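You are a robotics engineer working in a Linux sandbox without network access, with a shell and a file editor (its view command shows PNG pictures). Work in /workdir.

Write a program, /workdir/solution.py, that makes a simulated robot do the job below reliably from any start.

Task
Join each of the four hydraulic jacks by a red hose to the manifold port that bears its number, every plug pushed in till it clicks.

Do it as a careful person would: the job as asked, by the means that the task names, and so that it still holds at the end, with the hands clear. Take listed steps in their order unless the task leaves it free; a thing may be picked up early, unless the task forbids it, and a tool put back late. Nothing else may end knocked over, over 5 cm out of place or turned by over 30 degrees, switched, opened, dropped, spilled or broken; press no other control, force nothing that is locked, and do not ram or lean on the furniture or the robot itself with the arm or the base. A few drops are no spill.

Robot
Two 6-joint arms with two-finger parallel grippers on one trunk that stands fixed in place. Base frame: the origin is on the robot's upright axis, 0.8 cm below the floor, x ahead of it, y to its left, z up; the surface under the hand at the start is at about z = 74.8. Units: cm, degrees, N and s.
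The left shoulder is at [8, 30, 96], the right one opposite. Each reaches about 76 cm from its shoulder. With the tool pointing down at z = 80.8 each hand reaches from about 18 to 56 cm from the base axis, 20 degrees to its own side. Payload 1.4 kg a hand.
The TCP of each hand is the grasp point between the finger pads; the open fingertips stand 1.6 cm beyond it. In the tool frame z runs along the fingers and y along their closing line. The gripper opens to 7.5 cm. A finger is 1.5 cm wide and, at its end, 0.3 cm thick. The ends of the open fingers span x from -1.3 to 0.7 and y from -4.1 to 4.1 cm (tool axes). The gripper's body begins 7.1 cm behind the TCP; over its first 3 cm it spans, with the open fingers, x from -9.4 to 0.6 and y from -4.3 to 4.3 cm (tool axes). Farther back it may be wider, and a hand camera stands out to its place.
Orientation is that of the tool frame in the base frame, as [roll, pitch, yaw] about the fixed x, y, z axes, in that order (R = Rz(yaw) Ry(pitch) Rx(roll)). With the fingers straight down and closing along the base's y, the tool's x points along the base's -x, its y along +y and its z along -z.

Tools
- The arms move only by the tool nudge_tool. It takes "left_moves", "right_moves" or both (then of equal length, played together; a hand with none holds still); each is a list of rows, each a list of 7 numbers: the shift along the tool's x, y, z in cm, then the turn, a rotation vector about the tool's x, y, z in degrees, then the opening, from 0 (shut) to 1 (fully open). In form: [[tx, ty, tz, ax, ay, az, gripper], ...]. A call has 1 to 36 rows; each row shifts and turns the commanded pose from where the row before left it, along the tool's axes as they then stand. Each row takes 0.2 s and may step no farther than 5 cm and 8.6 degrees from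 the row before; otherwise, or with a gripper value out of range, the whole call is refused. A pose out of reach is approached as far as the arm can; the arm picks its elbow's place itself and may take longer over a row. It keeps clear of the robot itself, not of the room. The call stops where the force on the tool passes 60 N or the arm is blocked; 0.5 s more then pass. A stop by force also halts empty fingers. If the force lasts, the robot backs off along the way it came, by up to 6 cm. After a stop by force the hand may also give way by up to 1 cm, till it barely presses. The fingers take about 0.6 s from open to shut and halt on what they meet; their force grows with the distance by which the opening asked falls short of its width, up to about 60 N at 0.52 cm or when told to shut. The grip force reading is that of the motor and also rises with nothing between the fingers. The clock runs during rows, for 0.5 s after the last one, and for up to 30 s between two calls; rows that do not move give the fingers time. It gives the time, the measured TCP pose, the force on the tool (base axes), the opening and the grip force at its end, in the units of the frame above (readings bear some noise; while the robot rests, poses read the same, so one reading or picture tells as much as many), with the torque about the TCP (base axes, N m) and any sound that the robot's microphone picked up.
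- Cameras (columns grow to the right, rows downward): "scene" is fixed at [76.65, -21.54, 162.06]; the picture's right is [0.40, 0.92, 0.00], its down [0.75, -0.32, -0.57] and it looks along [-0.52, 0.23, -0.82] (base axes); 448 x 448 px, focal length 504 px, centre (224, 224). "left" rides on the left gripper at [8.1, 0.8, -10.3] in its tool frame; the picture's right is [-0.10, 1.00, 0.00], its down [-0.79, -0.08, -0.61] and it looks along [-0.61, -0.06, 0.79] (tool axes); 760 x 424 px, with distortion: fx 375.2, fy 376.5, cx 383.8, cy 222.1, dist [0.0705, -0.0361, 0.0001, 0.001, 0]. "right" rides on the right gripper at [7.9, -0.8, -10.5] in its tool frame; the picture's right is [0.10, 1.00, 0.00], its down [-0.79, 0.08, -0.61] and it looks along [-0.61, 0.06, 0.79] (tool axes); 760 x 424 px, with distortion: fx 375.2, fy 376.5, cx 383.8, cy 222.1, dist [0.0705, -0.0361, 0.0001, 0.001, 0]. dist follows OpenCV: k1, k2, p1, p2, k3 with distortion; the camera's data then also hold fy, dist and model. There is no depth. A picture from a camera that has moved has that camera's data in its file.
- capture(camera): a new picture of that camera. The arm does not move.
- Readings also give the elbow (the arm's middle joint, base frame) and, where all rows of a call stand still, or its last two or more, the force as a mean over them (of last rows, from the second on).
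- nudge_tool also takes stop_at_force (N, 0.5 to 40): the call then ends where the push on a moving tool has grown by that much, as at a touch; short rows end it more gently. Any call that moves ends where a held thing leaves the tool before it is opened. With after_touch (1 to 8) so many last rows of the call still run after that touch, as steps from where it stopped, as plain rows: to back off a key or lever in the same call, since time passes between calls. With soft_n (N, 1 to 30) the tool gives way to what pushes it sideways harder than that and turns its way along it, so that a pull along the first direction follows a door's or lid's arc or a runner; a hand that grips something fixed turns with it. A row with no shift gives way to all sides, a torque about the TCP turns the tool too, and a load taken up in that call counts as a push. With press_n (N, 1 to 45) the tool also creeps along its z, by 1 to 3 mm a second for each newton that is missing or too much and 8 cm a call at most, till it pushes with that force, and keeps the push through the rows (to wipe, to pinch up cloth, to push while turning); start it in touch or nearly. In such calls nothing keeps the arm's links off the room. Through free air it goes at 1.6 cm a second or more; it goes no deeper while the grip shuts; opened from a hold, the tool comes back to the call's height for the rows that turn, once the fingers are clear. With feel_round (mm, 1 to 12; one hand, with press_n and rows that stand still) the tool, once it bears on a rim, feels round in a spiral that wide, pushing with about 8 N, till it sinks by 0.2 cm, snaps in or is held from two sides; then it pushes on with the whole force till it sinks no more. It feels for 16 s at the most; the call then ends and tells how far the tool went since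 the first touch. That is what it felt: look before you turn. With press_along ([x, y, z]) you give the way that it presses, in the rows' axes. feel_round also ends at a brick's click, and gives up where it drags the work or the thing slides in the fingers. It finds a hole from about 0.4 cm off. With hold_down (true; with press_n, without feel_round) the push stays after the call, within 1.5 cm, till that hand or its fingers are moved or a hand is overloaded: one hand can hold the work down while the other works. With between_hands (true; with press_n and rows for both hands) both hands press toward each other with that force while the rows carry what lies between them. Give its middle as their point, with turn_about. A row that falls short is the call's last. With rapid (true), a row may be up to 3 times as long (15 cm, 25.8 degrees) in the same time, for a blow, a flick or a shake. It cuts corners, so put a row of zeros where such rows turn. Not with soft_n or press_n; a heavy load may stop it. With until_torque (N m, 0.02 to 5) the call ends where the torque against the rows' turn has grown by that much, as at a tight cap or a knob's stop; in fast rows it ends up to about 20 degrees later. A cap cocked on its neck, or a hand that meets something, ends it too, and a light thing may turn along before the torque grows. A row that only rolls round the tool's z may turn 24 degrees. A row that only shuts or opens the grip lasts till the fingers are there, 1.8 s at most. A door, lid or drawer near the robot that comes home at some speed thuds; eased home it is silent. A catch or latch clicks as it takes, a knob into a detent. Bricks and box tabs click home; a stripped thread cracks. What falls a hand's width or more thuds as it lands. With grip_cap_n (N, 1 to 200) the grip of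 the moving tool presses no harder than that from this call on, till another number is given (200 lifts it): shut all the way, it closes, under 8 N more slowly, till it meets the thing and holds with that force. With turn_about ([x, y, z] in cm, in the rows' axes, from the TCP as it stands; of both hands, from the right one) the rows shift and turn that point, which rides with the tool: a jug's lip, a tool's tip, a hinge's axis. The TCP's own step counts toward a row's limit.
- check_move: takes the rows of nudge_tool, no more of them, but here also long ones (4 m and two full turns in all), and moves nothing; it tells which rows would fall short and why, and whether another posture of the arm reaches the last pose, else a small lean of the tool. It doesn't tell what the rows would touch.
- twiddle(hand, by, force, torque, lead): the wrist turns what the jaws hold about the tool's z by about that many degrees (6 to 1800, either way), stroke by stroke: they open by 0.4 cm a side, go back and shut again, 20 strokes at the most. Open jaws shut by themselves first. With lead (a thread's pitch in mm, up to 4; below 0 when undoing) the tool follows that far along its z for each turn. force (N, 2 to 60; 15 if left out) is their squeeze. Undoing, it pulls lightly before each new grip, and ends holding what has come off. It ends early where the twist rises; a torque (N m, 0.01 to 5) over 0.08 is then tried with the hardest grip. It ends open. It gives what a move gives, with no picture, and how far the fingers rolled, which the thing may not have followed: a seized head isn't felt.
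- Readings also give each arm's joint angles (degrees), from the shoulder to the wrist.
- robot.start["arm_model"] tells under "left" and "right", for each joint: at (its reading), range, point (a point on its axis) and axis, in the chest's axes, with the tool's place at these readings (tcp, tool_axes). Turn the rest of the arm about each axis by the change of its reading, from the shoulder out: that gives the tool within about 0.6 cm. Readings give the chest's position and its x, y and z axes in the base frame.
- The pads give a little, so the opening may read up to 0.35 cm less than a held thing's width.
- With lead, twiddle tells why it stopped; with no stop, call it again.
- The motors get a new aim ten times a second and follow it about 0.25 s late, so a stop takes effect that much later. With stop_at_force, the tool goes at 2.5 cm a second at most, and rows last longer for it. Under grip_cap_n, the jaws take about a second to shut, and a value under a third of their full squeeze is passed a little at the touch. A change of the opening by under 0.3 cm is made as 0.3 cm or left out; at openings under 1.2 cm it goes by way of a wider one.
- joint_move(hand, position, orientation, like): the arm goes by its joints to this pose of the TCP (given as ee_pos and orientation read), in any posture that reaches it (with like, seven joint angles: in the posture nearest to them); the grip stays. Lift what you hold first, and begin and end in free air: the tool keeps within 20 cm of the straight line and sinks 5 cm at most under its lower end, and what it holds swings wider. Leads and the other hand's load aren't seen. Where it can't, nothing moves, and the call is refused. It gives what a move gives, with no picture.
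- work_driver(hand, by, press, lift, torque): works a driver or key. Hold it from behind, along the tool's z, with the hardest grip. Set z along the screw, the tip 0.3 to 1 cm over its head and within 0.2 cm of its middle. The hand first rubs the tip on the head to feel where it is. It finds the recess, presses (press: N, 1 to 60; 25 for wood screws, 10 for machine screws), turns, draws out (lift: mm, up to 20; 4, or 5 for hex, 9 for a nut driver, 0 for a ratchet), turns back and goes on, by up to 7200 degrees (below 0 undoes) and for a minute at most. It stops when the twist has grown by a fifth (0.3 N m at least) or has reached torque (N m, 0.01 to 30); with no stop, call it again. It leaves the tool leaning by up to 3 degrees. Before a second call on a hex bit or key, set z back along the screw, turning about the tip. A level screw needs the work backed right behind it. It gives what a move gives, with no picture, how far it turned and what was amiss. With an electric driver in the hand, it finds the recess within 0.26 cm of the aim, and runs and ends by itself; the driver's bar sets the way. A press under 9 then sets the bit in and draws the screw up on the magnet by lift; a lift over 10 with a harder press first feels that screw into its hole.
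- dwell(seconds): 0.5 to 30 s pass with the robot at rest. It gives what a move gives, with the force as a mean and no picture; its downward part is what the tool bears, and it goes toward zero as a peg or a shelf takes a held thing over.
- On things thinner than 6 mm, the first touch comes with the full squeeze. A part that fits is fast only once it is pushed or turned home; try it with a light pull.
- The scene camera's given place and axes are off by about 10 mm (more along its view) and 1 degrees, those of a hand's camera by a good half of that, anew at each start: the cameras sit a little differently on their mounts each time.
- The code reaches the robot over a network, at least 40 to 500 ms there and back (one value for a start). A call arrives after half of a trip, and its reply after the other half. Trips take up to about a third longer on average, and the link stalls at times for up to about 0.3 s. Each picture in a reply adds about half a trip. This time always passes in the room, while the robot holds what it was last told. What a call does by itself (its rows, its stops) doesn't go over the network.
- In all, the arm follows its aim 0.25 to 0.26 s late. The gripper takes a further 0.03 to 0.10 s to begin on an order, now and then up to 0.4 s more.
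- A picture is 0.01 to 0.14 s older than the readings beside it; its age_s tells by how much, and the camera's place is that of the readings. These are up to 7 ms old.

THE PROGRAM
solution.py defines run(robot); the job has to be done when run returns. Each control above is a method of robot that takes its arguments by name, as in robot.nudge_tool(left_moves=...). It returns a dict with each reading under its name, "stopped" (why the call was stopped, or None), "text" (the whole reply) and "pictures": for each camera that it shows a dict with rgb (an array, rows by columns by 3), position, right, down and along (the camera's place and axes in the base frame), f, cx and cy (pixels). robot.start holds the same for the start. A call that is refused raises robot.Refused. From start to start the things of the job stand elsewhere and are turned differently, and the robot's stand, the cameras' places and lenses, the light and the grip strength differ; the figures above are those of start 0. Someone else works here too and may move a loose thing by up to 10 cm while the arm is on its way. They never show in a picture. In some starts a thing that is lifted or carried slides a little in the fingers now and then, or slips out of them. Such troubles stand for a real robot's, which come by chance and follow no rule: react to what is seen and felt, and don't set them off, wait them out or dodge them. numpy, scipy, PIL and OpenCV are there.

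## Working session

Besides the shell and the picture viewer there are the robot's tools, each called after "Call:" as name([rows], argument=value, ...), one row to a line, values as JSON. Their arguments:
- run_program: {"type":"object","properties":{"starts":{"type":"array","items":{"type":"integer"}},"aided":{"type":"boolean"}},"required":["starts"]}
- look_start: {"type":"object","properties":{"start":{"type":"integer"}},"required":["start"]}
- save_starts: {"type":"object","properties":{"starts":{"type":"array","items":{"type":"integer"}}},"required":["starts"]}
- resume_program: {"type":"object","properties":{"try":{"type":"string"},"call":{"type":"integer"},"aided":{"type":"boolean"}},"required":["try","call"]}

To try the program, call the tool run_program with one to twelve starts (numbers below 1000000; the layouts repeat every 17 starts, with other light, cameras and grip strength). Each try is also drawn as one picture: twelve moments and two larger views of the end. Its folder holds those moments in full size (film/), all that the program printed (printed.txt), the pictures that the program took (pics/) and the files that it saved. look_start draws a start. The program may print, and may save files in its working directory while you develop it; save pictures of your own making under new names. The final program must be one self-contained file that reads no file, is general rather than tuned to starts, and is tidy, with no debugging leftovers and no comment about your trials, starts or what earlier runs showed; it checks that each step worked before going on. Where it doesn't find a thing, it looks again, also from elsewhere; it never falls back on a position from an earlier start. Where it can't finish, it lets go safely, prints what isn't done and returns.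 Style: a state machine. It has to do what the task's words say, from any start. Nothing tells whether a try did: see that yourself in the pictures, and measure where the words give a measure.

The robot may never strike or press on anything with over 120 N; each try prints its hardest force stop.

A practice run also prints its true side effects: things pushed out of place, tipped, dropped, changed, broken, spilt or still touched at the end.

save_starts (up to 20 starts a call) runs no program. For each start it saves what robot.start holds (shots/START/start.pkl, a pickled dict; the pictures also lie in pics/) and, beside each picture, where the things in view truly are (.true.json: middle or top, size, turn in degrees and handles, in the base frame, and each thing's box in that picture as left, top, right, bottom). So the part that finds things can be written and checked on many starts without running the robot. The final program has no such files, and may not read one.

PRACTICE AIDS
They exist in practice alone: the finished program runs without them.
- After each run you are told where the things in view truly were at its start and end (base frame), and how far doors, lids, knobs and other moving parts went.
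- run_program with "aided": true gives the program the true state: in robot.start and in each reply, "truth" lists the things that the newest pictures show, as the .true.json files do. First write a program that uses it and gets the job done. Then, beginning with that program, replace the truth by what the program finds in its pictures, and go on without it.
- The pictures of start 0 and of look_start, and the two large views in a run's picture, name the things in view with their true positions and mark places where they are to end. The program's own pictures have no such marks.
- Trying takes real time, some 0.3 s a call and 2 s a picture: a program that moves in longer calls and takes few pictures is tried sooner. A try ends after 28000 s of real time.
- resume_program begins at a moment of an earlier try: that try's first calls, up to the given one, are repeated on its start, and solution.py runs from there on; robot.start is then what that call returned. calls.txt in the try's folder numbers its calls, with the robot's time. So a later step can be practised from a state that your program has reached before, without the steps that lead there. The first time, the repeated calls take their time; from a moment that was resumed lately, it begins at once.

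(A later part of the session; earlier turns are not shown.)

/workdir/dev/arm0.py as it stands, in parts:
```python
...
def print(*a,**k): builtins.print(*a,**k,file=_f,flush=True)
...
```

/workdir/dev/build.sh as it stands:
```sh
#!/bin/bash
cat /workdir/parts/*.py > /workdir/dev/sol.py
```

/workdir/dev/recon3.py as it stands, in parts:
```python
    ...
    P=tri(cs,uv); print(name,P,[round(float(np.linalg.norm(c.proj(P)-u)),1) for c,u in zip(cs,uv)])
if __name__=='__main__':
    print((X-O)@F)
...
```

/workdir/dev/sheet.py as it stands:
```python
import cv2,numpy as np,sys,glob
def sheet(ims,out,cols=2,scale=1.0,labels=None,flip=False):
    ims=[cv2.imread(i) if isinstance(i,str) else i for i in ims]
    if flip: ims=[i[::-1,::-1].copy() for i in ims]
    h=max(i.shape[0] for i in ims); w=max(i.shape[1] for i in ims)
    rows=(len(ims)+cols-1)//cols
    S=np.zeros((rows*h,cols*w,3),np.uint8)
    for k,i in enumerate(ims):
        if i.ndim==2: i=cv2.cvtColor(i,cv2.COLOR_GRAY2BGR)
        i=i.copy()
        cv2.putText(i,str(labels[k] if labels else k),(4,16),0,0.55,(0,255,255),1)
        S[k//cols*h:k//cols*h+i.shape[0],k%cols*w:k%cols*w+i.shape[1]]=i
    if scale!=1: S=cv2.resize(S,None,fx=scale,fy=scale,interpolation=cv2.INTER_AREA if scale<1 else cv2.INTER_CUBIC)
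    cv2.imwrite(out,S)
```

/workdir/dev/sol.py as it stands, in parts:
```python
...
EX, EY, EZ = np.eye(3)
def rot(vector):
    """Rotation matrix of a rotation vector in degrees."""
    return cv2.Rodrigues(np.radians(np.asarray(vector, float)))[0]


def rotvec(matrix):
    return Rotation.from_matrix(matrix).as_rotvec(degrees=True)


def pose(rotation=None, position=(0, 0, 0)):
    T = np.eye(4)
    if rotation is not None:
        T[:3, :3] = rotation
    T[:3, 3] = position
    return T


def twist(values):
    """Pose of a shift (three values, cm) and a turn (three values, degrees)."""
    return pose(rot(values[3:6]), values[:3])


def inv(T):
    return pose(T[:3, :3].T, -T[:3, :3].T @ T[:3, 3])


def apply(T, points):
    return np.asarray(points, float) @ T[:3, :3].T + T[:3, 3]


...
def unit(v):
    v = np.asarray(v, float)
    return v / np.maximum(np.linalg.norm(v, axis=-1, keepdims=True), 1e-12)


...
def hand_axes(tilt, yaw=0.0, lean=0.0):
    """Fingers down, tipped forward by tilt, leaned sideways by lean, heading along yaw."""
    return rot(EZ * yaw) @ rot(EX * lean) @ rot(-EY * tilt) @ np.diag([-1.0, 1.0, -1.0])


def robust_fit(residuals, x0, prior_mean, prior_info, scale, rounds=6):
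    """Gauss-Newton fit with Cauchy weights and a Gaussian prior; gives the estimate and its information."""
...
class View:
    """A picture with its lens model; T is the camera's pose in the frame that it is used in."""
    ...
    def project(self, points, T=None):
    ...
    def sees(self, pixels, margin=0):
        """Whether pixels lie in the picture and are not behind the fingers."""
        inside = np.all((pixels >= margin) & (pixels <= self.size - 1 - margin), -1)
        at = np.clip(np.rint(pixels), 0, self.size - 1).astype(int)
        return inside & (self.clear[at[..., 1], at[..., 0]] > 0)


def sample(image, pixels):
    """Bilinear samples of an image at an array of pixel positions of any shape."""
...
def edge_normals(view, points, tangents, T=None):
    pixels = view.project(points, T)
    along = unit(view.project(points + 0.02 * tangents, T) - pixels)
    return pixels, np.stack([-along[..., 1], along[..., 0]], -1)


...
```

View /workdir/v/r5.png

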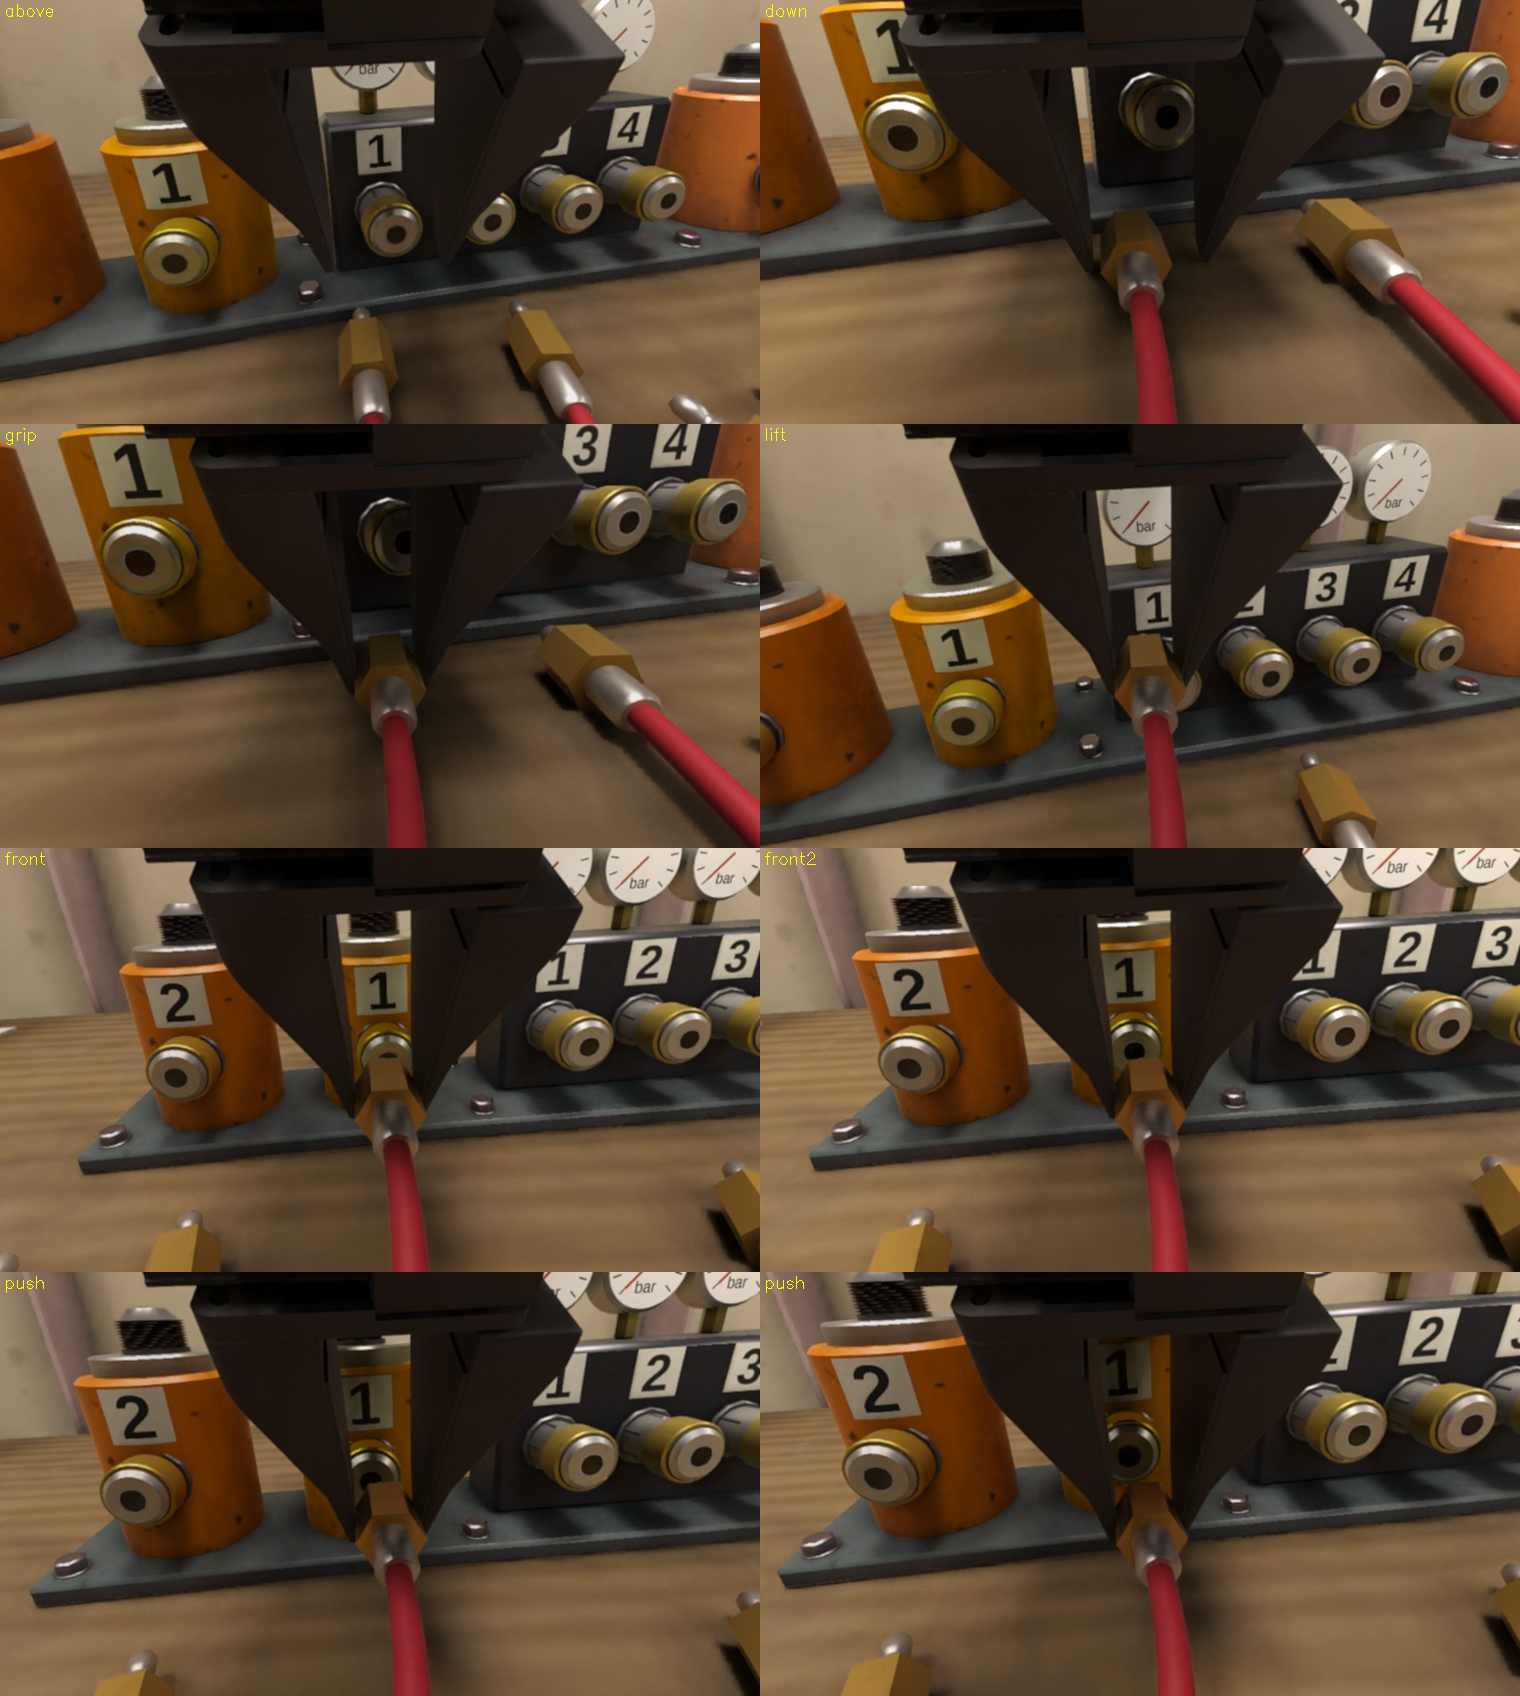

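```bash
cd /workdir; python3 -c "
import pickle,sys,numpy as np,cv2
sys.path.insert(0,'dev')
from sheet import sheet
st,L=pickle.load(open('runs/005_start0/log.pkl','rb'))
print(L[6]['truth']['things'][0] if isinstance(L[6]['truth'],dict) else L[6]['truth'][:3])
def crop(i,x,y,w=190,h=150):
    im=np.asarray(L[i]['pic']['rgb'])[::-1,::-1,::-1]
    return cv2.resize(im[y:y+h,x:x+w],None,fx=4,fy=4,interpolation=cv2.INTER_CUBIC)
sheet([crop(8,520,180),crop(9,520,180),crop(10,300,190),crop(7,440,274),crop(23,290,200),crop(22,300,170)],'v/r5z.png',2,1.0)
"
```

```text
[{'name': 'red hydraulic hose', 'centre': [30.1, 24.3, 75.4], 'corners': [[38.1, 29.3, 75.8], [22.4, 24.8, 75.2], [23.9, 20.9, 75.2], [39.5, 23.4, 75.8]], 'top_z': 75.8}, {'name': 'hose plug', 'centre': [42.0, 24.1, 75.8], 'size': [2.2, 1.9, 5.6], 'yaw': -74.0, 'tilt': 90, 'foot_top_z': [74.8, 76.7]}, {'name': 'hose plug', 'centre': [40.6, 29.7, 75.8], 'size': [2.2, 1.9, 5.6], 'yaw': -80.0, 'tilt': 90, 'foot_top_z': [74.8, 76.7]}]
```

View /workdir/v/r5z.png

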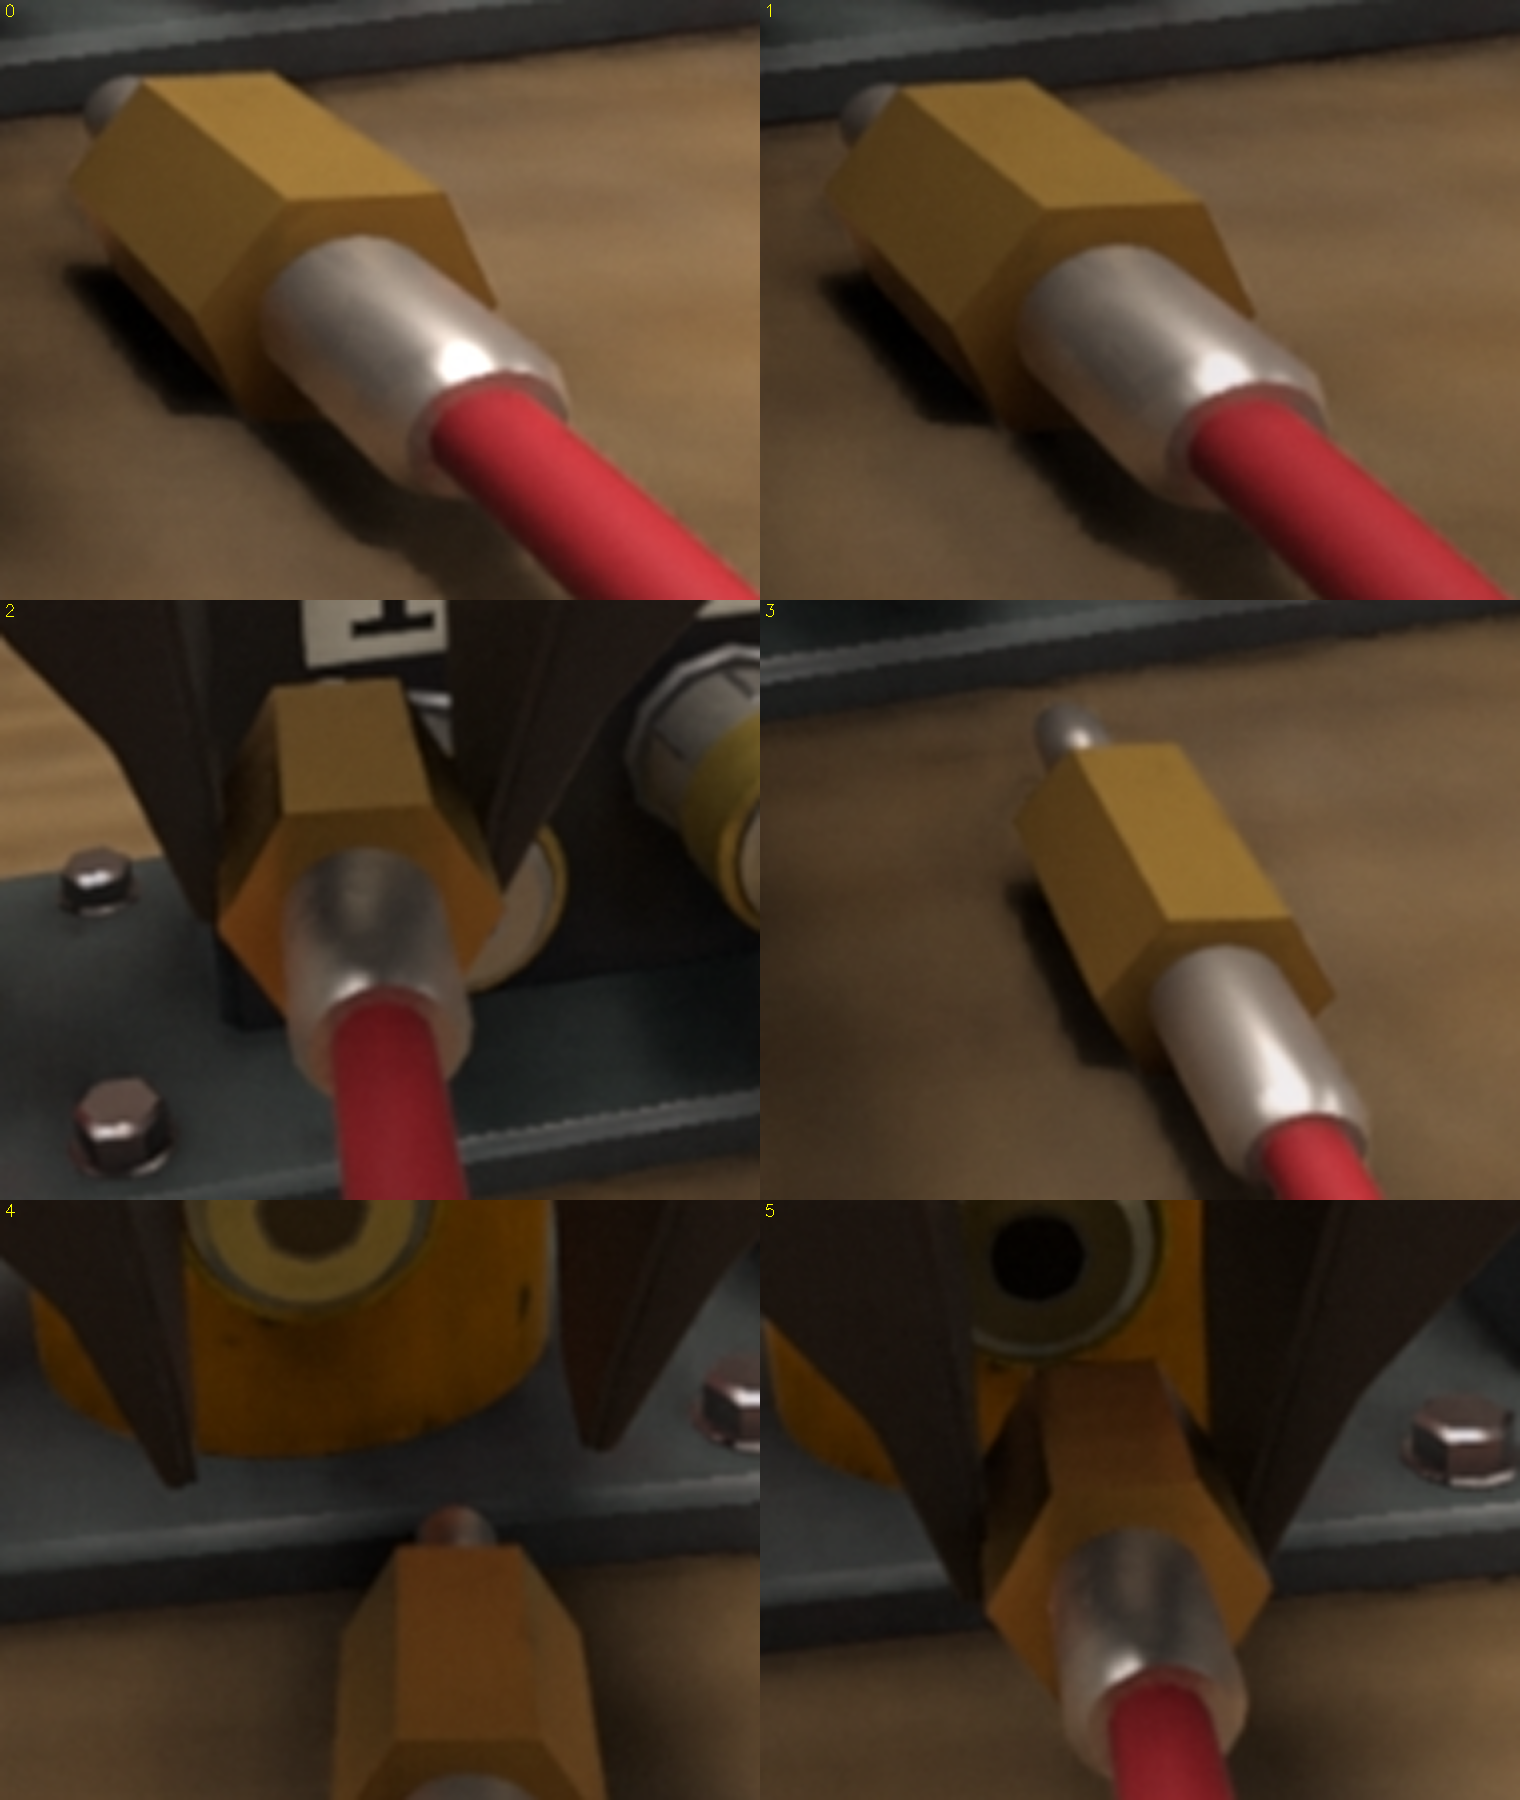

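```bash
cd /workdir; cat dev/build.sh; cat > dev/t_dims.py <<'EOF'
import sys,pickle; sys.path.insert(0,'/workdir/dev')
from sol import *
from sheet import sheet
np.set_printoptions(precision=3,suppress=True,linewidth=200)
st,L=pickle.load(open('runs/005_start0/log.pkl','rb'))
def getview(e):
    v=View(e['pic']); v.T=e['T']; v.clear=np.unpackbits(e['clear']).reshape(v.clear.shape); v.q=e['q']
    c=np.log(cv2.GaussianBlur(v.rgb.astype(np.float32),(0,0),0.6)+14)
    v.feat=np.dstack([c.mean(2),1.5*(c[...,0]-c[...,1]),1.5*(c[...,1]-c[...,2])])
    return v
D0=np.array([1.2,0.65,1.7,0.4,1.5,0.4,0.2])  # half,rf,lf,rn,ln,rh,chamfer
def edges(eye,D,keep=None):
    h,rf,lf,rn,ln,rh,ch=D
    P,Tn=[],[]
    ang=np.radians(np.arange(6)*60); C=1.1*np.c_[0*ang,np.cos(ang),np.sin(ang)]
    def line(a,b,n):
        P.append(a+np.outer((np.arange(n)+.5)/n,b-a)); Tn.append(np.tile(unit(b-a),(n,1)))
    for k in range(6):
        line(C[k]-h*EX,C[k]+h*EX,5)
        for s in (-1,1): line(C[k]+s*h*EX,C[k-1]+s*h*EX,2)
    d=np.hypot(eye[1],eye[2]); phi=np.arctan2(eye[2],eye[1])
    def ring(a): return np.array([0,np.cos(a),np.sin(a)])
    for r,x0,x1,n in ((rf,-h,-h-lf+ch,4),(rn,h,h+ln-0.2,3),(rh,-h-lf,-h-lf-0.7,2)):
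        for s in (-1,1):
            u=ring(phi+s*np.arccos(min(1,r/d))); line(r*u+x0*EX,r*u+x1*EX,n)
    for r,x in ((rf,-h),(rh,-h-lf),(rn-0.1,h+ln)):
        for a in (-0.9,-0.3,0.3,0.9):
            P.append([r*ring(phi+a)+x*EX]); Tn.append([ring(phi+a+np.pi/2)])
    P=np.vstack(P); Tn=np.vstack(Tn)
    if keep is None:
        ray=P[:,None]+unit(eye-P)[:,None]*np.arange(0.1,6,0.1)[:,None]
        x=ray[...,0]; r=np.hypot(ray[...,1],ray[...,2])
        flat=np.abs(ray@np.array([ring(a) for a in np.radians([30,90,150])]).T).max(-1)
        m=0.02
        ins=((abs(x)<h-m)&(flat<0.953-m))|((x<0)&(x>-h-lf+m)&(r<rf-m))|((x<0)&(x>-h-lf-2)&(r<rh-m))|((x>0)&(x<h+ln-m)&(r<rn-0.1-m))
        keep=~ins.any(1)
    return P[keep],Tn[keep],keep
def find(v,T,D,reach):
    eye=apply(inv(T),v.T[:3,3]); P,Tn,keep=edges(eye,D)
    px,n=edge_normals(v,apply(T,P),Tn@T[:3,:3].T)
    al=np.c_[n[:,1],-n[:,0]]; off=np.arange(-reach-0.75,reach+0.76,0.25)
    g=px[:,None,None]+n[:,None,None]*off[None,:,None,None]+al[:,None,None]*np.linspace(-2,2,5)[None,None,:,None]
    pr=sample(v.feat,g).mean(2); s=np.linalg.norm(pr[:,6:]-pr[:,:-6],axis=-1); o=off[3:-3]
    b=(s*np.exp(-0.5*(o/reach)**2*0.6)).argmax(1)
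    good=(b>0)&(b<len(o)-1)&v.sees(px,3)&(s[np.arange(len(b)),b]>0.04)
    return keep,px+n*o[b,None],n,good
def draw(v,T,D,z=4,w=190,h=150):
    eye=apply(inv(T),v.T[:3,3]); P,Tn,keep=edges(eye,D)
    c=v.project(T[:3,3]-0.5*T[:3,0]); x0,y0=int(c[0]-w/2),int(c[1]-h/2)
    im=cv2.warpAffine(v.rgb[...,::-1],np.array([[z,0,-z*x0],[0,z,-z*y0]],float),(w*z,h*z),flags=cv2.INTER_CUBIC)
    for p,t in zip(P,Tn):
        a,b=(v.project(apply(T,[p-0.08*t,p+0.08*t]))-[x0,y0])*z
        cv2.line(im,tuple(np.int32(a*16)),tuple(np.int32(b*16)),(0,255,0),1,cv2.LINE_AA,4)
    return im
if __name__=='__main__':
    B=twist(L[6]['x'][:6]); pl=[t for t in L[6]['truth'] if t['name']=='hose plug']
    items=[]
    for k,vs in ((2,[6,7,8]),(3,[6,7]),(0,[4,5]),(1,[4,5])):
        t=pl[k]; T=pose(rot(EZ*(t['yaw']+90+L[6]['x'][5])),apply(B,t['centre'])+[0,0.5,-0.1])
        for i in vs: items.append([getview(L[i]),T.copy(),(k,i)])
    for i in (10,11,29,30): items.append([getview(L[i]),L[i]['tool']@pose(hand_axes(30).T,[-0.1,0,0.6]),('h',i)])
    D=D0.copy()
    rng=np.random.default_rng(0)
    for it in items:
        v,T,_=it
        for sp,bl in ((1,2.0),(0.5,1.5),(0.25,1),(0.12,0.8)):
            f=cv2.GaussianBlur(v.feat,(0,0),bl)
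            P,Tn,_=edges(apply(inv(T),v.T[:3,3]),D)
            px,n=edge_normals(v,apply(T,P),Tn@T[:3,:3].T); ok=v.sees(px,3)
            if ok.sum()<10: break
            d=rng.normal(size=(3000,6))*sp*[0.4,0.4,0.2,2,2,3]
            Q=np.einsum('nij,pj->npi',Rotation.from_rotvec(d[:,3:],degrees=True).as_matrix(),P[ok])+d[:,None,:3]
            px=v.project(apply(T,Q))
            s=np.minimum(np.linalg.norm(sample(f,px+n[ok]*bl)-sample(f,px-n[ok]*bl),axis=-1),0.3).mean(1)
            T=T@twist(d[np.argsort(-s)[:10]].mean(0))
        it[1]=T
    from scipy.optimize import least_squares
    for reach in (4,3,2,2,1.5):
        F=[find(v,T,D,reach) for v,T,_ in items]
        def res(x):
            out=[]
            for j,((v,T,_),(keep,f,n,good)) in enumerate(zip(items,F)):
                T2=T@twist(x[7+6*j:13+6*j]); P,_,_=edges(apply(inv(T2),v.T[:3,3]),x[:7],keep)
                out.append(np.sum((v.project(apply(T2,P))-f)*n,1)[good]); out.append(x[7+6*j:13+6*j]*[1,1,1,.1,.1,.1]*0.5)
            out.append((x[:7]-D0)*[1,1,1,1,1,1,30])
            return np.concatenate(out)
        r=least_squares(res,np.r_[D,np.zeros(6*len(items))],loss='cauchy',f_scale=0.5,max_nfev=12)
        D=r.x[:7]
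        for j,it in enumerate(items): it[1]=it[1]@twist(r.x[7+6*j:13+6*j])
        print(reach,D,np.median(abs(r.fun)))
    for v,T,tag in items:
        print(tag,T[:3,3],Rotation.from_matrix(T[:3,:3]).as_euler('xyz',degrees=True), apply(inv(L[tag[1]]['tool']),T[:3,3]) if tag[0]=='h' else '')
    sheet([draw(v,T,D,3,170,140) for v,T,_ in items[:12]],'v/dims.png',4,1,[str(i[2]) for i in items],True)
EOF
python3 dev/t_dims.py
```

```text
#!/bin/bash
cat /workdir/parts/*.py > /workdir/dev/sol.py
4 [1.176 0.629 1.561 0.399 1.517 0.343 0.2  ] 0.2194336760736853
3 [1.151 0.628 1.519 0.392 1.493 0.342 0.2  ] 0.18672257171475784
2 [1.148 0.628 1.514 0.392 1.491 0.341 0.2  ] 0.20196691760285743
2 [1.148 0.628 1.518 0.388 1.497 0.341 0.2  ] 0.20380780237001653
1.5 [1.15  0.628 1.515 0.394 1.489 0.341 0.2  ] 0.16522970489219396
(2, 6) [-3.527  1.764 -4.135] [ 20.308 -11.359 -11.014] 
(2, 7) [-4.034  2.05  -3.716] [-0.619 -1.119 -9.554] 
(2, 8) [-4.118  2.034 -3.663] [-0.565 -0.583 -9.189] 
(3, 6) [-2.612  8.825 -3.739] [ 0.     0.    -5.603] 
(3, 7) [-2.957  8.945 -3.679] [-0.118 -0.961 -4.705] 
(0, 4) [-6.669 23.014 -3.709] [ 1.423 -1.225 12.943] 
(0, 5) [-6.47  23.151 -4.05 ] [-0.69   0.523 13.393] 
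(1, 4) [-7.892 28.453 -3.589] [ 1.28  -1.281  6.551] 
(1, 5) [-7.915 28.566 -3.517] [-1.793 -2.22   6.508] 
('h', 10) [-3.4    8.816  3.223] [ 0.655  0.581 -7.352] [0.537 0.059 0.564]
('h', 11) [-4.24  16.491  0.527] [-1.042 -1.046 -1.843] [0.52  0.033 0.616]
('h', 29) [-7.126  4.73   3.32 ] [  0.456   0.774 -28.831] [0.828 0.084 0.357]
('h', 30) [-3.711  6.927  0.869] [ 3.692 -0.37   1.163] [-0.285  0.093  0.35 ]
```

View /workdir/v/dims.png

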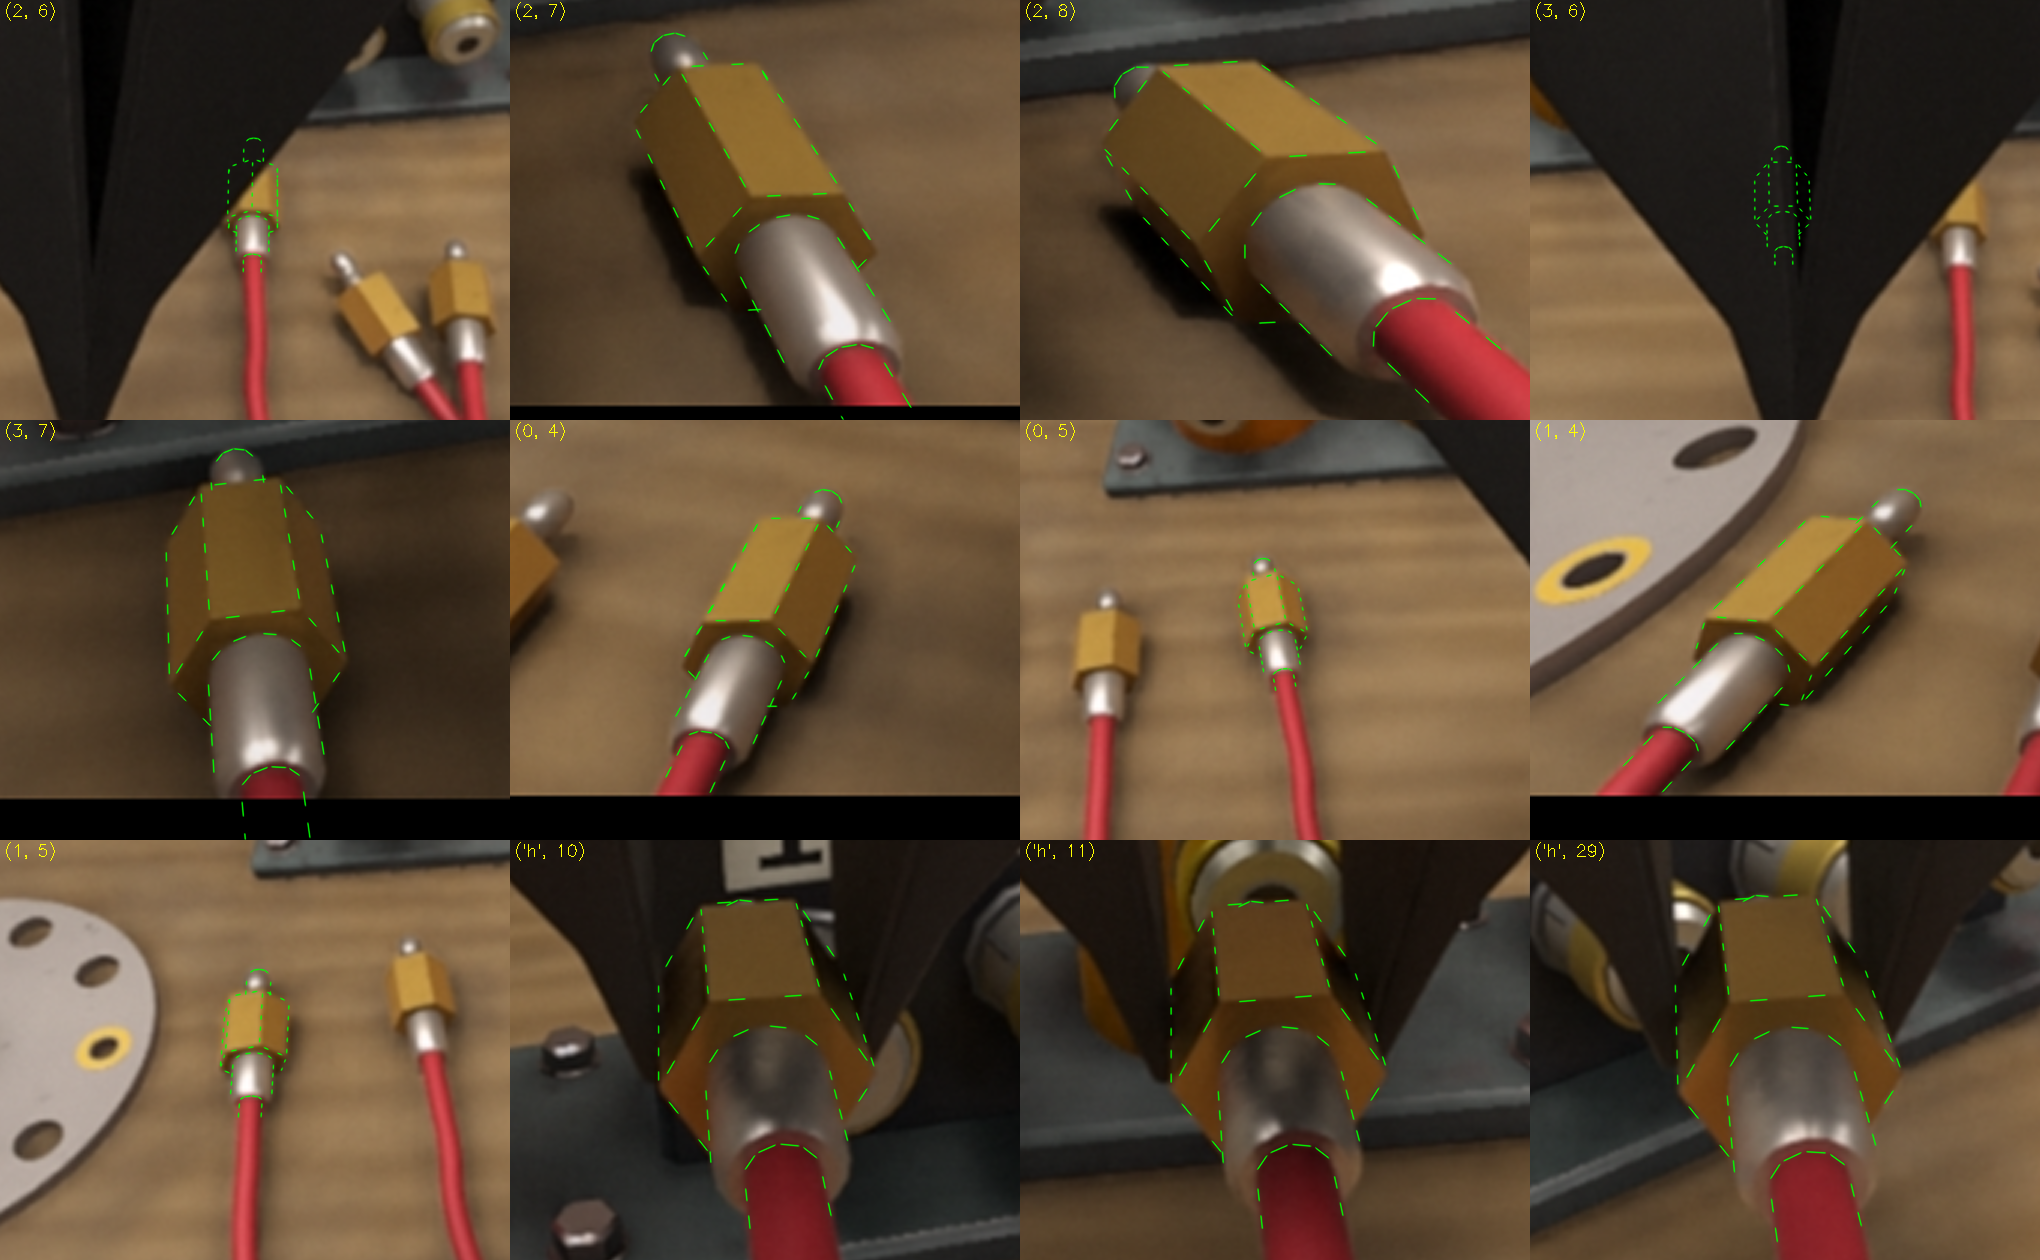

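```bash
cd /workdir; cat > parts/d_plug.py <<'EOF'

# ---------------------------------------------------------------- plugs
# Plug frame: origin in the middle of the brass hexagon, x toward the nipple, z square to a flat.

HEX_CORNER, HEX_FLAT, HEX_END = 1.1, 0.953, 1.15
FERRULE_RADIUS, FERRULE_END = 0.63, -2.65
NIPPLE_RADIUS, NIPPLE_END = 0.4, 2.95
HOSE_RADIUS = 0.35


def around(angle):
    """Directions square to a plug's axis."""
    angle = np.radians(angle)
    return np.stack([0 * angle, np.cos(angle), np.sin(angle)], -1)


def inside_plug(points):
    x, radius = points[..., 0], np.hypot(points[..., 1], points[..., 2]) + 0.02
    flat = np.abs(points @ around(np.array([30, 90, 150])).T).max(-1) + 0.02
    return (((np.abs(x) < HEX_END - 0.02) & (flat < HEX_FLAT))
            | ((x < 0) & (x > FERRULE_END + 0.02) & (radius < FERRULE_RADIUS))
            | ((x < NIPPLE_END - 0.4) & (x > FERRULE_END - 2) & (radius < HOSE_RADIUS)))


def plug_edges(eye):
    """Points on the edges of a plug that show from eye, and the edges' directions, in the plug frame."""
    lines = []
    corners = HEX_CORNER * around(np.arange(6) * 60.0)
    for corner, before in zip(corners, np.roll(corners, 1, 0)):
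        lines.append((corner - HEX_END * EX, corner + HEX_END * EX, 5))
        lines += [(corner + end * EX, before + end * EX, 3) for end in (-HEX_END, HEX_END)]
    facing = np.degrees(np.arctan2(eye[2], eye[1]))
    for radius, first, last, count in ((FERRULE_RADIUS, -HEX_END, FERRULE_END + 0.2, 4),
                                       (NIPPLE_RADIUS, HEX_END, NIPPLE_END - 0.4, 3),
                                       (HOSE_RADIUS, FERRULE_END, FERRULE_END - 0.7, 2)):
        spread = np.degrees(np.arccos(min(1, radius / np.hypot(eye[1], eye[2]))))
        for side in radius * around(facing + np.array([-spread, spread])):
            lines.append((side + first * EX, side + last * EX, count))
    for radius, x, arc in ((FERRULE_RADIUS, -HEX_END, 60), (HOSE_RADIUS + 0.03, FERRULE_END + 0.02, 30)):
        for angle in facing + np.arange(-arc, arc + 1, 30):
            ends = radius * around(angle + np.array([-1, 1])) + x * EX
            lines.append((*ends, 1))
    points = np.vstack([a + np.outer((np.arange(n) + 0.5) / n, b - a) for a, b, n in lines])
    tangents = np.vstack([np.tile(unit(b - a), (n, 1)) for a, b, n in lines])
    sight = points[:, None] + unit(eye - points)[:, None] * np.arange(0.1, 5, 0.1)[:, None]
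    shown = ~inside_plug(sight).any(1)
    return points[shown], tangents[shown]


def tones(view):
    """A picture as brightness, red against green and green against blue, all as logarithms."""
    level = np.log(cv2.GaussianBlur(view.rgb.astype(np.float32), (0, 0), 0.6) + 14)
    return np.dstack([level.mean(2), 1.5 * (level[..., 0] - level[..., 1]), 1.5 * (level[..., 1] - level[..., 2])])


def materials(tone):
    """How much each pixel looks like red hose, like steel and like brass, from 0 to 1."""
    warm, yellow = tone[..., 1], tone[..., 2]
    red = np.clip((warm - 1.2 * np.maximum(yellow, 0) - 0.45) / 0.4, 0, 1)
    steel = np.clip((0.95 - np.abs(warm) - np.abs(yellow)) / 0.4, 0, 1)
    brass = np.clip((yellow - 0.35) / 0.45, 0, 1)
    return np.dstack([red, steel, brass])


def plug_spots(eye):
    """Points on the side of a plug toward eye: a row each on its hose, its ferrule and its hexagon."""
    facing = np.degrees(np.arctan2(eye[2], eye[1]))
    return np.array([[x * EX + radius * around(facing + turn) for x in np.linspace(first, last, 4) for turn in (-40, 40)]
                     for radius, first, last in ((HOSE_RADIUS, FERRULE_END - 0.15, FERRULE_END - 0.8),
                                                 (FERRULE_RADIUS, -HEX_END - 0.15, FERRULE_END + 0.3),
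                                                 (HEX_FLAT, 0.15 - HEX_END, HEX_END - 0.15))])


def moved(points, twists):
    """Points under each of many small motions."""
    turns = Rotation.from_rotvec(twists[:, 3:], degrees=True).as_matrix()
    return np.einsum("nij,pj->npi", turns, points) + twists[:, None, :3]


def search_plug(view, T, spread, count=1200):
    """Moves a plug's pose, within about spread (shifts and turns in its own frame), onto its picture."""
    random = np.random.default_rng(0)
    scale = view.K[0, 0] / np.linalg.norm(T[:3, 3] - view.T[:3, 3])
    mean, cov = np.zeros(6), np.diag(np.square(spread))
    for blur in np.maximum(0.8, scale * np.array([0.12, 0.09, 0.06, 0.04, 0.03])):
        image = cv2.GaussianBlur(view.tone, (0, 0), blur)
        at = T @ twist(mean)
        eye = apply(inv(at), view.T[:3, 3])
        points, tangents = plug_edges(eye)
        pixels, normals = edge_normals(view, apply(at, points), tangents @ at[:3, :3].T)
        shown = view.sees(pixels, 2)
        if shown.sum() < 12:
            break
        twists = random.multivariate_normal(mean, cov, count)
        pixels, across = view.project(apply(T, moved(points[shown], twists))), normals[shown] * blur
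        step = np.linalg.norm(sample(image, pixels + across) - sample(image, pixels - across), axis=-1)
        spots = view.project(apply(T, moved(plug_spots(eye).reshape(-1, 3), twists)))
        colours = sample(view.material, spots).reshape(count, 3, -1, 3).mean(2)
        score = (np.minimum(step / 0.25, 1).mean(1) + 0.2 * np.einsum("nii->n", colours)
                 - 0.004 * np.square(twists / spread).sum(1))
        best = twists[np.argsort(-score)[:count // 30]]
        mean, cov = best.mean(0), np.cov(best.T) + 0.08 * cov
    return T @ twist(mean)


def find_edges(view, T, reach):
    """The picture's edges next to those of a plug: its points, the pixels found, their normals, and if found."""
    points, tangents = plug_edges(apply(inv(T), view.T[:3, 3]))
    pixels, normals = edge_normals(view, apply(T, points), tangents @ T[:3, :3].T)
    shown = view.sees(pixels, 3)
    points, pixels, normals = points[shown], pixels[shown], normals[shown]
    if not shown.any():
        return points, pixels, normals, shown[shown]
    offsets = np.arange(-reach - 0.75, reach + 0.8, 0.25)
    along = normals[:, None, None, ::-1] * [1, -1] * np.linspace(-2, 2, 5)[:, None]
    profile = sample(view.tone, (pixels[:, None] + normals[:, None] * offsets[:, None])[:, :, None] + along).mean(2)
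    step, offsets = np.linalg.norm(profile[:, 6:] - profile[:, :-6], axis=-1), offsets[3:-3]
    best = (step * np.exp(-0.3 * (offsets / reach) ** 2)).argmax(1)
    found = (best > 0) & (best < len(offsets) - 1) & (step.max(1) > 0.04)
    return points, pixels + normals * offsets[best, None], normals, found


def fit_plug(view, guess, spread):
    """A plug's pose from its edges, starting at a guess; also how well edges and colours agree, from 0 to 1."""
    spread = np.asarray(spread, float)
    T = search_plug(view, guess, spread)
    offset = inv(guess) @ T
    x = np.r_[offset[:3, 3], rotvec(offset[:3, :3])]
    for reach in (3, 2, 2):
        points, pixels, normals, found = find_edges(view, T, reach)
        if found.sum() < 12:
            return T, 0.0

        def misses(x):
            return np.sum((view.project(apply(guess @ twist(x), points)) - pixels) * normals, 1) / 0.6

        x = robust_fit(lambda x: misses(x)[found], x, np.zeros(6), np.diag(spread ** -2), 1.0)[0]
        T = guess @ twist(x)
    spots = view.project(apply(T, plug_spots(apply(inv(T), view.T[:3, 3]))))
    shown = view.sees(spots)
    colours = [sample(view.material[..., k].copy(), spots[k][shown[k]]).mean() if shown[k].any() else 0.5
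               for k in range(3)]
    view.dbg = np.mean(found & (np.abs(misses(x)) < 1.7)), colours, len(found)
    return T, float(np.mean(found & (np.abs(misses(x)) < 1.7)) * np.mean(colours))
EOF
dev/build.sh; cat > dev/tools.py <<'EOF'
import sys,pickle; sys.path.insert(0,'/workdir/dev')
from sol import *
from sheet import sheet
np.set_printoptions(precision=2,suppress=True,linewidth=200)
def getview(e):
    v=View(e['pic']); v.T=e['T']; v.clear=np.unpackbits(e['clear']).reshape(v.clear.shape); v.q=e['q']
    v.tone=tones(v); v.material=materials(v.tone)
    return v
def euler(T): return Rotation.from_matrix(T[:3,:3]).as_euler('xyz',degrees=True)
def draw(v,T,z=3,w=130,h=130):
    P,Tn=plug_edges(apply(inv(T),v.T[:3,3]))
    c=v.project(T[:3,3]-0.3*T[:3,0]); x0,y0=int(c[0]-w/2),int(c[1]-h/2)
    im=cv2.warpAffine(v.rgb[...,::-1],np.array([[z,0,-z*x0],[0,z,-z*y0]],float),(w*z,h*z),flags=cv2.INTER_CUBIC)
    for p,t in zip(P,Tn):
        a,b=(v.project(apply(T,[p-0.08*t,p+0.08*t]))-[x0,y0])*z
        cv2.line(im,tuple(np.int32(a*16)),tuple(np.int32(b*16)),(0,255,0),1,cv2.LINE_AA,4)
    return im
EOF
cat > dev/t_held.py <<'EOF'
from tools import *
import time
st,L=pickle.load(open('runs/005_start0/log.pkl','rb'))
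ims=[]
for i,e in enumerate(L):
    if e['tag'] in('grip','lift','front','front2','push'):
        v=getview(e); t=time.time()
        T,q=fit_plug(v,e['tool']@pose(hand_axes(30).T,[0.2,0,0.6]),[0.5,0.15,0.4,5,5,3])
        H=inv(e['tool'])@T
        print(i,e['tag'],'tool',H[:3,3],euler(pose(hand_axes(30))@H),'tip',apply(T,NIPPLE_END*EX),round(q,2),np.array(v.dbg[1]),round(time.time()-t,2))
EOF
python3 dev/t_held.py
```

```text
9 grip tool [0.51 0.05 0.66] [-0.27  0.98 -2.39] tip [-0.08  8.   -3.79] 0.75 [1.   0.76 0.55] 0.09
10 lift tool [0.54 0.06 0.57] [ 0.68 -0.45 -1.81] tip [-0.48  8.45  3.17] 0.82 [1.   0.93 0.8 ] 0.08
11 front tool [0.48 0.03 0.68] [-0.41  0.08 -1.84] tip [-1.23 16.4   0.51] 0.88 [1.   0.9  0.98] 0.08
12 front2 tool [0.51 0.01 0.62] [-0.41 -0.18 -1.78] tip [-1.23 16.29 -0.52] 0.82 [1.   0.89 0.99] 0.08
13 front2 tool [0.44 0.   0.61] [-1.01 -1.03 -1.89] tip [-0.75 15.74 -0.11] 0.81 [1.   0.87 0.98] 0.08
14 push tool [ 0.53 -0.03  0.6 ] [-0.14 -0.91 -1.31] tip [-0.57 15.68 -0.12] 0.85 [1.   0.86 0.94] 0.08
15 push tool [0.5  0.03 0.64] [-0.36 -0.99 -1.13] tip [-0.13 15.55 -0.06] 0.77 [1.   0.81 0.83] 0.08
16 push tool [0.49 0.04 0.59] [-0.33 -0.87 -0.94] tip [-0.01 15.62 -0.18] 0.8 [1.   0.83 0.85] 0.08
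17 push tool [0.53 0.02 0.58] [-0.39 -0.86 -0.88] tip [-0.03 15.64 -0.42] 0.79 [1.   0.84 0.87] 0.08
18 push tool [0.56 0.01 0.52] [-0.03 -1.03 -0.57] tip [-0.08 15.67 -0.64] 0.76 [1.   0.81 0.87] 0.08
19 push tool [0.52 0.03 0.63] [-0.29  0.45 -0.7 ] tip [-0.03 15.63 -0.99] 0.82 [1.   0.79 0.89] 0.08
20 push tool [0.5  0.01 0.62] [-0.36  0.33 -0.64] tip [ 0.   15.64 -1.19] 0.8 [1.   0.79 0.88] 0.08
21 push tool [0.51 0.02 0.62] [-0.1   0.51 -0.53] tip [ 0.   15.67 -1.28] 0.77 [1.   0.83 0.86] 0.08
22 push tool [0.49 0.02 0.68] [-0.09  0.71 -0.32] tip [ 0.18 15.64 -1.53] 0.82 [1.   0.79 0.85] 0.08
28 grip tool [0.81 0.03 0.46] [-0.9   0.84 -1.56] tip [-4.29  2.73 -3.69] 0.87 [1.   0.95 0.78] 0.08
29 lift tool [0.78 0.07 0.46] [-0.69  0.2  -1.43] tip [-4.47  3.23  3.17] 0.89 [1.   0.99 0.85] 0.08
30 front tool [0.82 0.01 0.49] [-0.79  0.35 -1.41] tip [-1.65  6.77  0.19] 0.86 [1.   0.84 0.83] 0.08
31 front2 tool [0.82 0.02 0.51] [-0.46  0.11 -1.09] tip [-1.24  7.12 -0.72] 0.81 [1.   0.78 0.81] 0.08
32 front2 tool [0.83 0.03 0.44] [-0.48  0.2  -1.03] tip [-0.55  6.69 -0.51] 0.8 [1.   0.74 0.86] 0.08
33 push tool [0.84 0.05 0.34] [-0.43  0.24 -0.86] tip [-0.42  6.8  -0.53] 0.77 [1.   0.75 0.88] 0.08
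34 push tool [0.8  0.03 0.5 ] [-0.51  0.14 -0.86] tip [ 0.09  6.72 -0.58] 0.8 [1.   0.71 0.85] 0.08
35 push tool [0.84 0.03 0.4 ] [-0.81  0.48 -0.84] tip [ 0.03  6.77 -0.74] 0.8 [1.   0.74 0.86] 0.08
36 push tool [0.8  0.03 0.44] [-0.52  0.47 -0.68] tip [ 0.06  6.78 -0.91] 0.81 [1.   0.75 0.83] 0.08
37 push tool [0.78 0.01 0.45] [-0.91  0.15 -0.68] tip [ 0.08  6.77 -0.99] 0.77 [1.   0.73 0.82] 0.08
38 push tool [0.83 0.02 0.43] [-0.51  0.37 -0.5 ] tip [ 0.03  6.81 -1.25] 0.8 [1.   0.73 0.82] 0.08
39 push tool [0.81 0.05 0.4 ] [-0.4   0.16 -0.31] tip [ 0.04  6.83 -1.34] 0.76 [1.   0.73 0.76] 0.08
40 push tool [0.79 0.03 0.43] [-0.76  0.03 -0.27] tip [ 0.47  7.03 -1.5 ] 0.74 [1.   0.71 0.82] 0.08
41 push tool [0.83 0.07 0.29] [-0.58 -2.64  0.36] tip [ 0.37  7.09 -1.25] 0.75 [1.   0.78 0.71] 0.08
```

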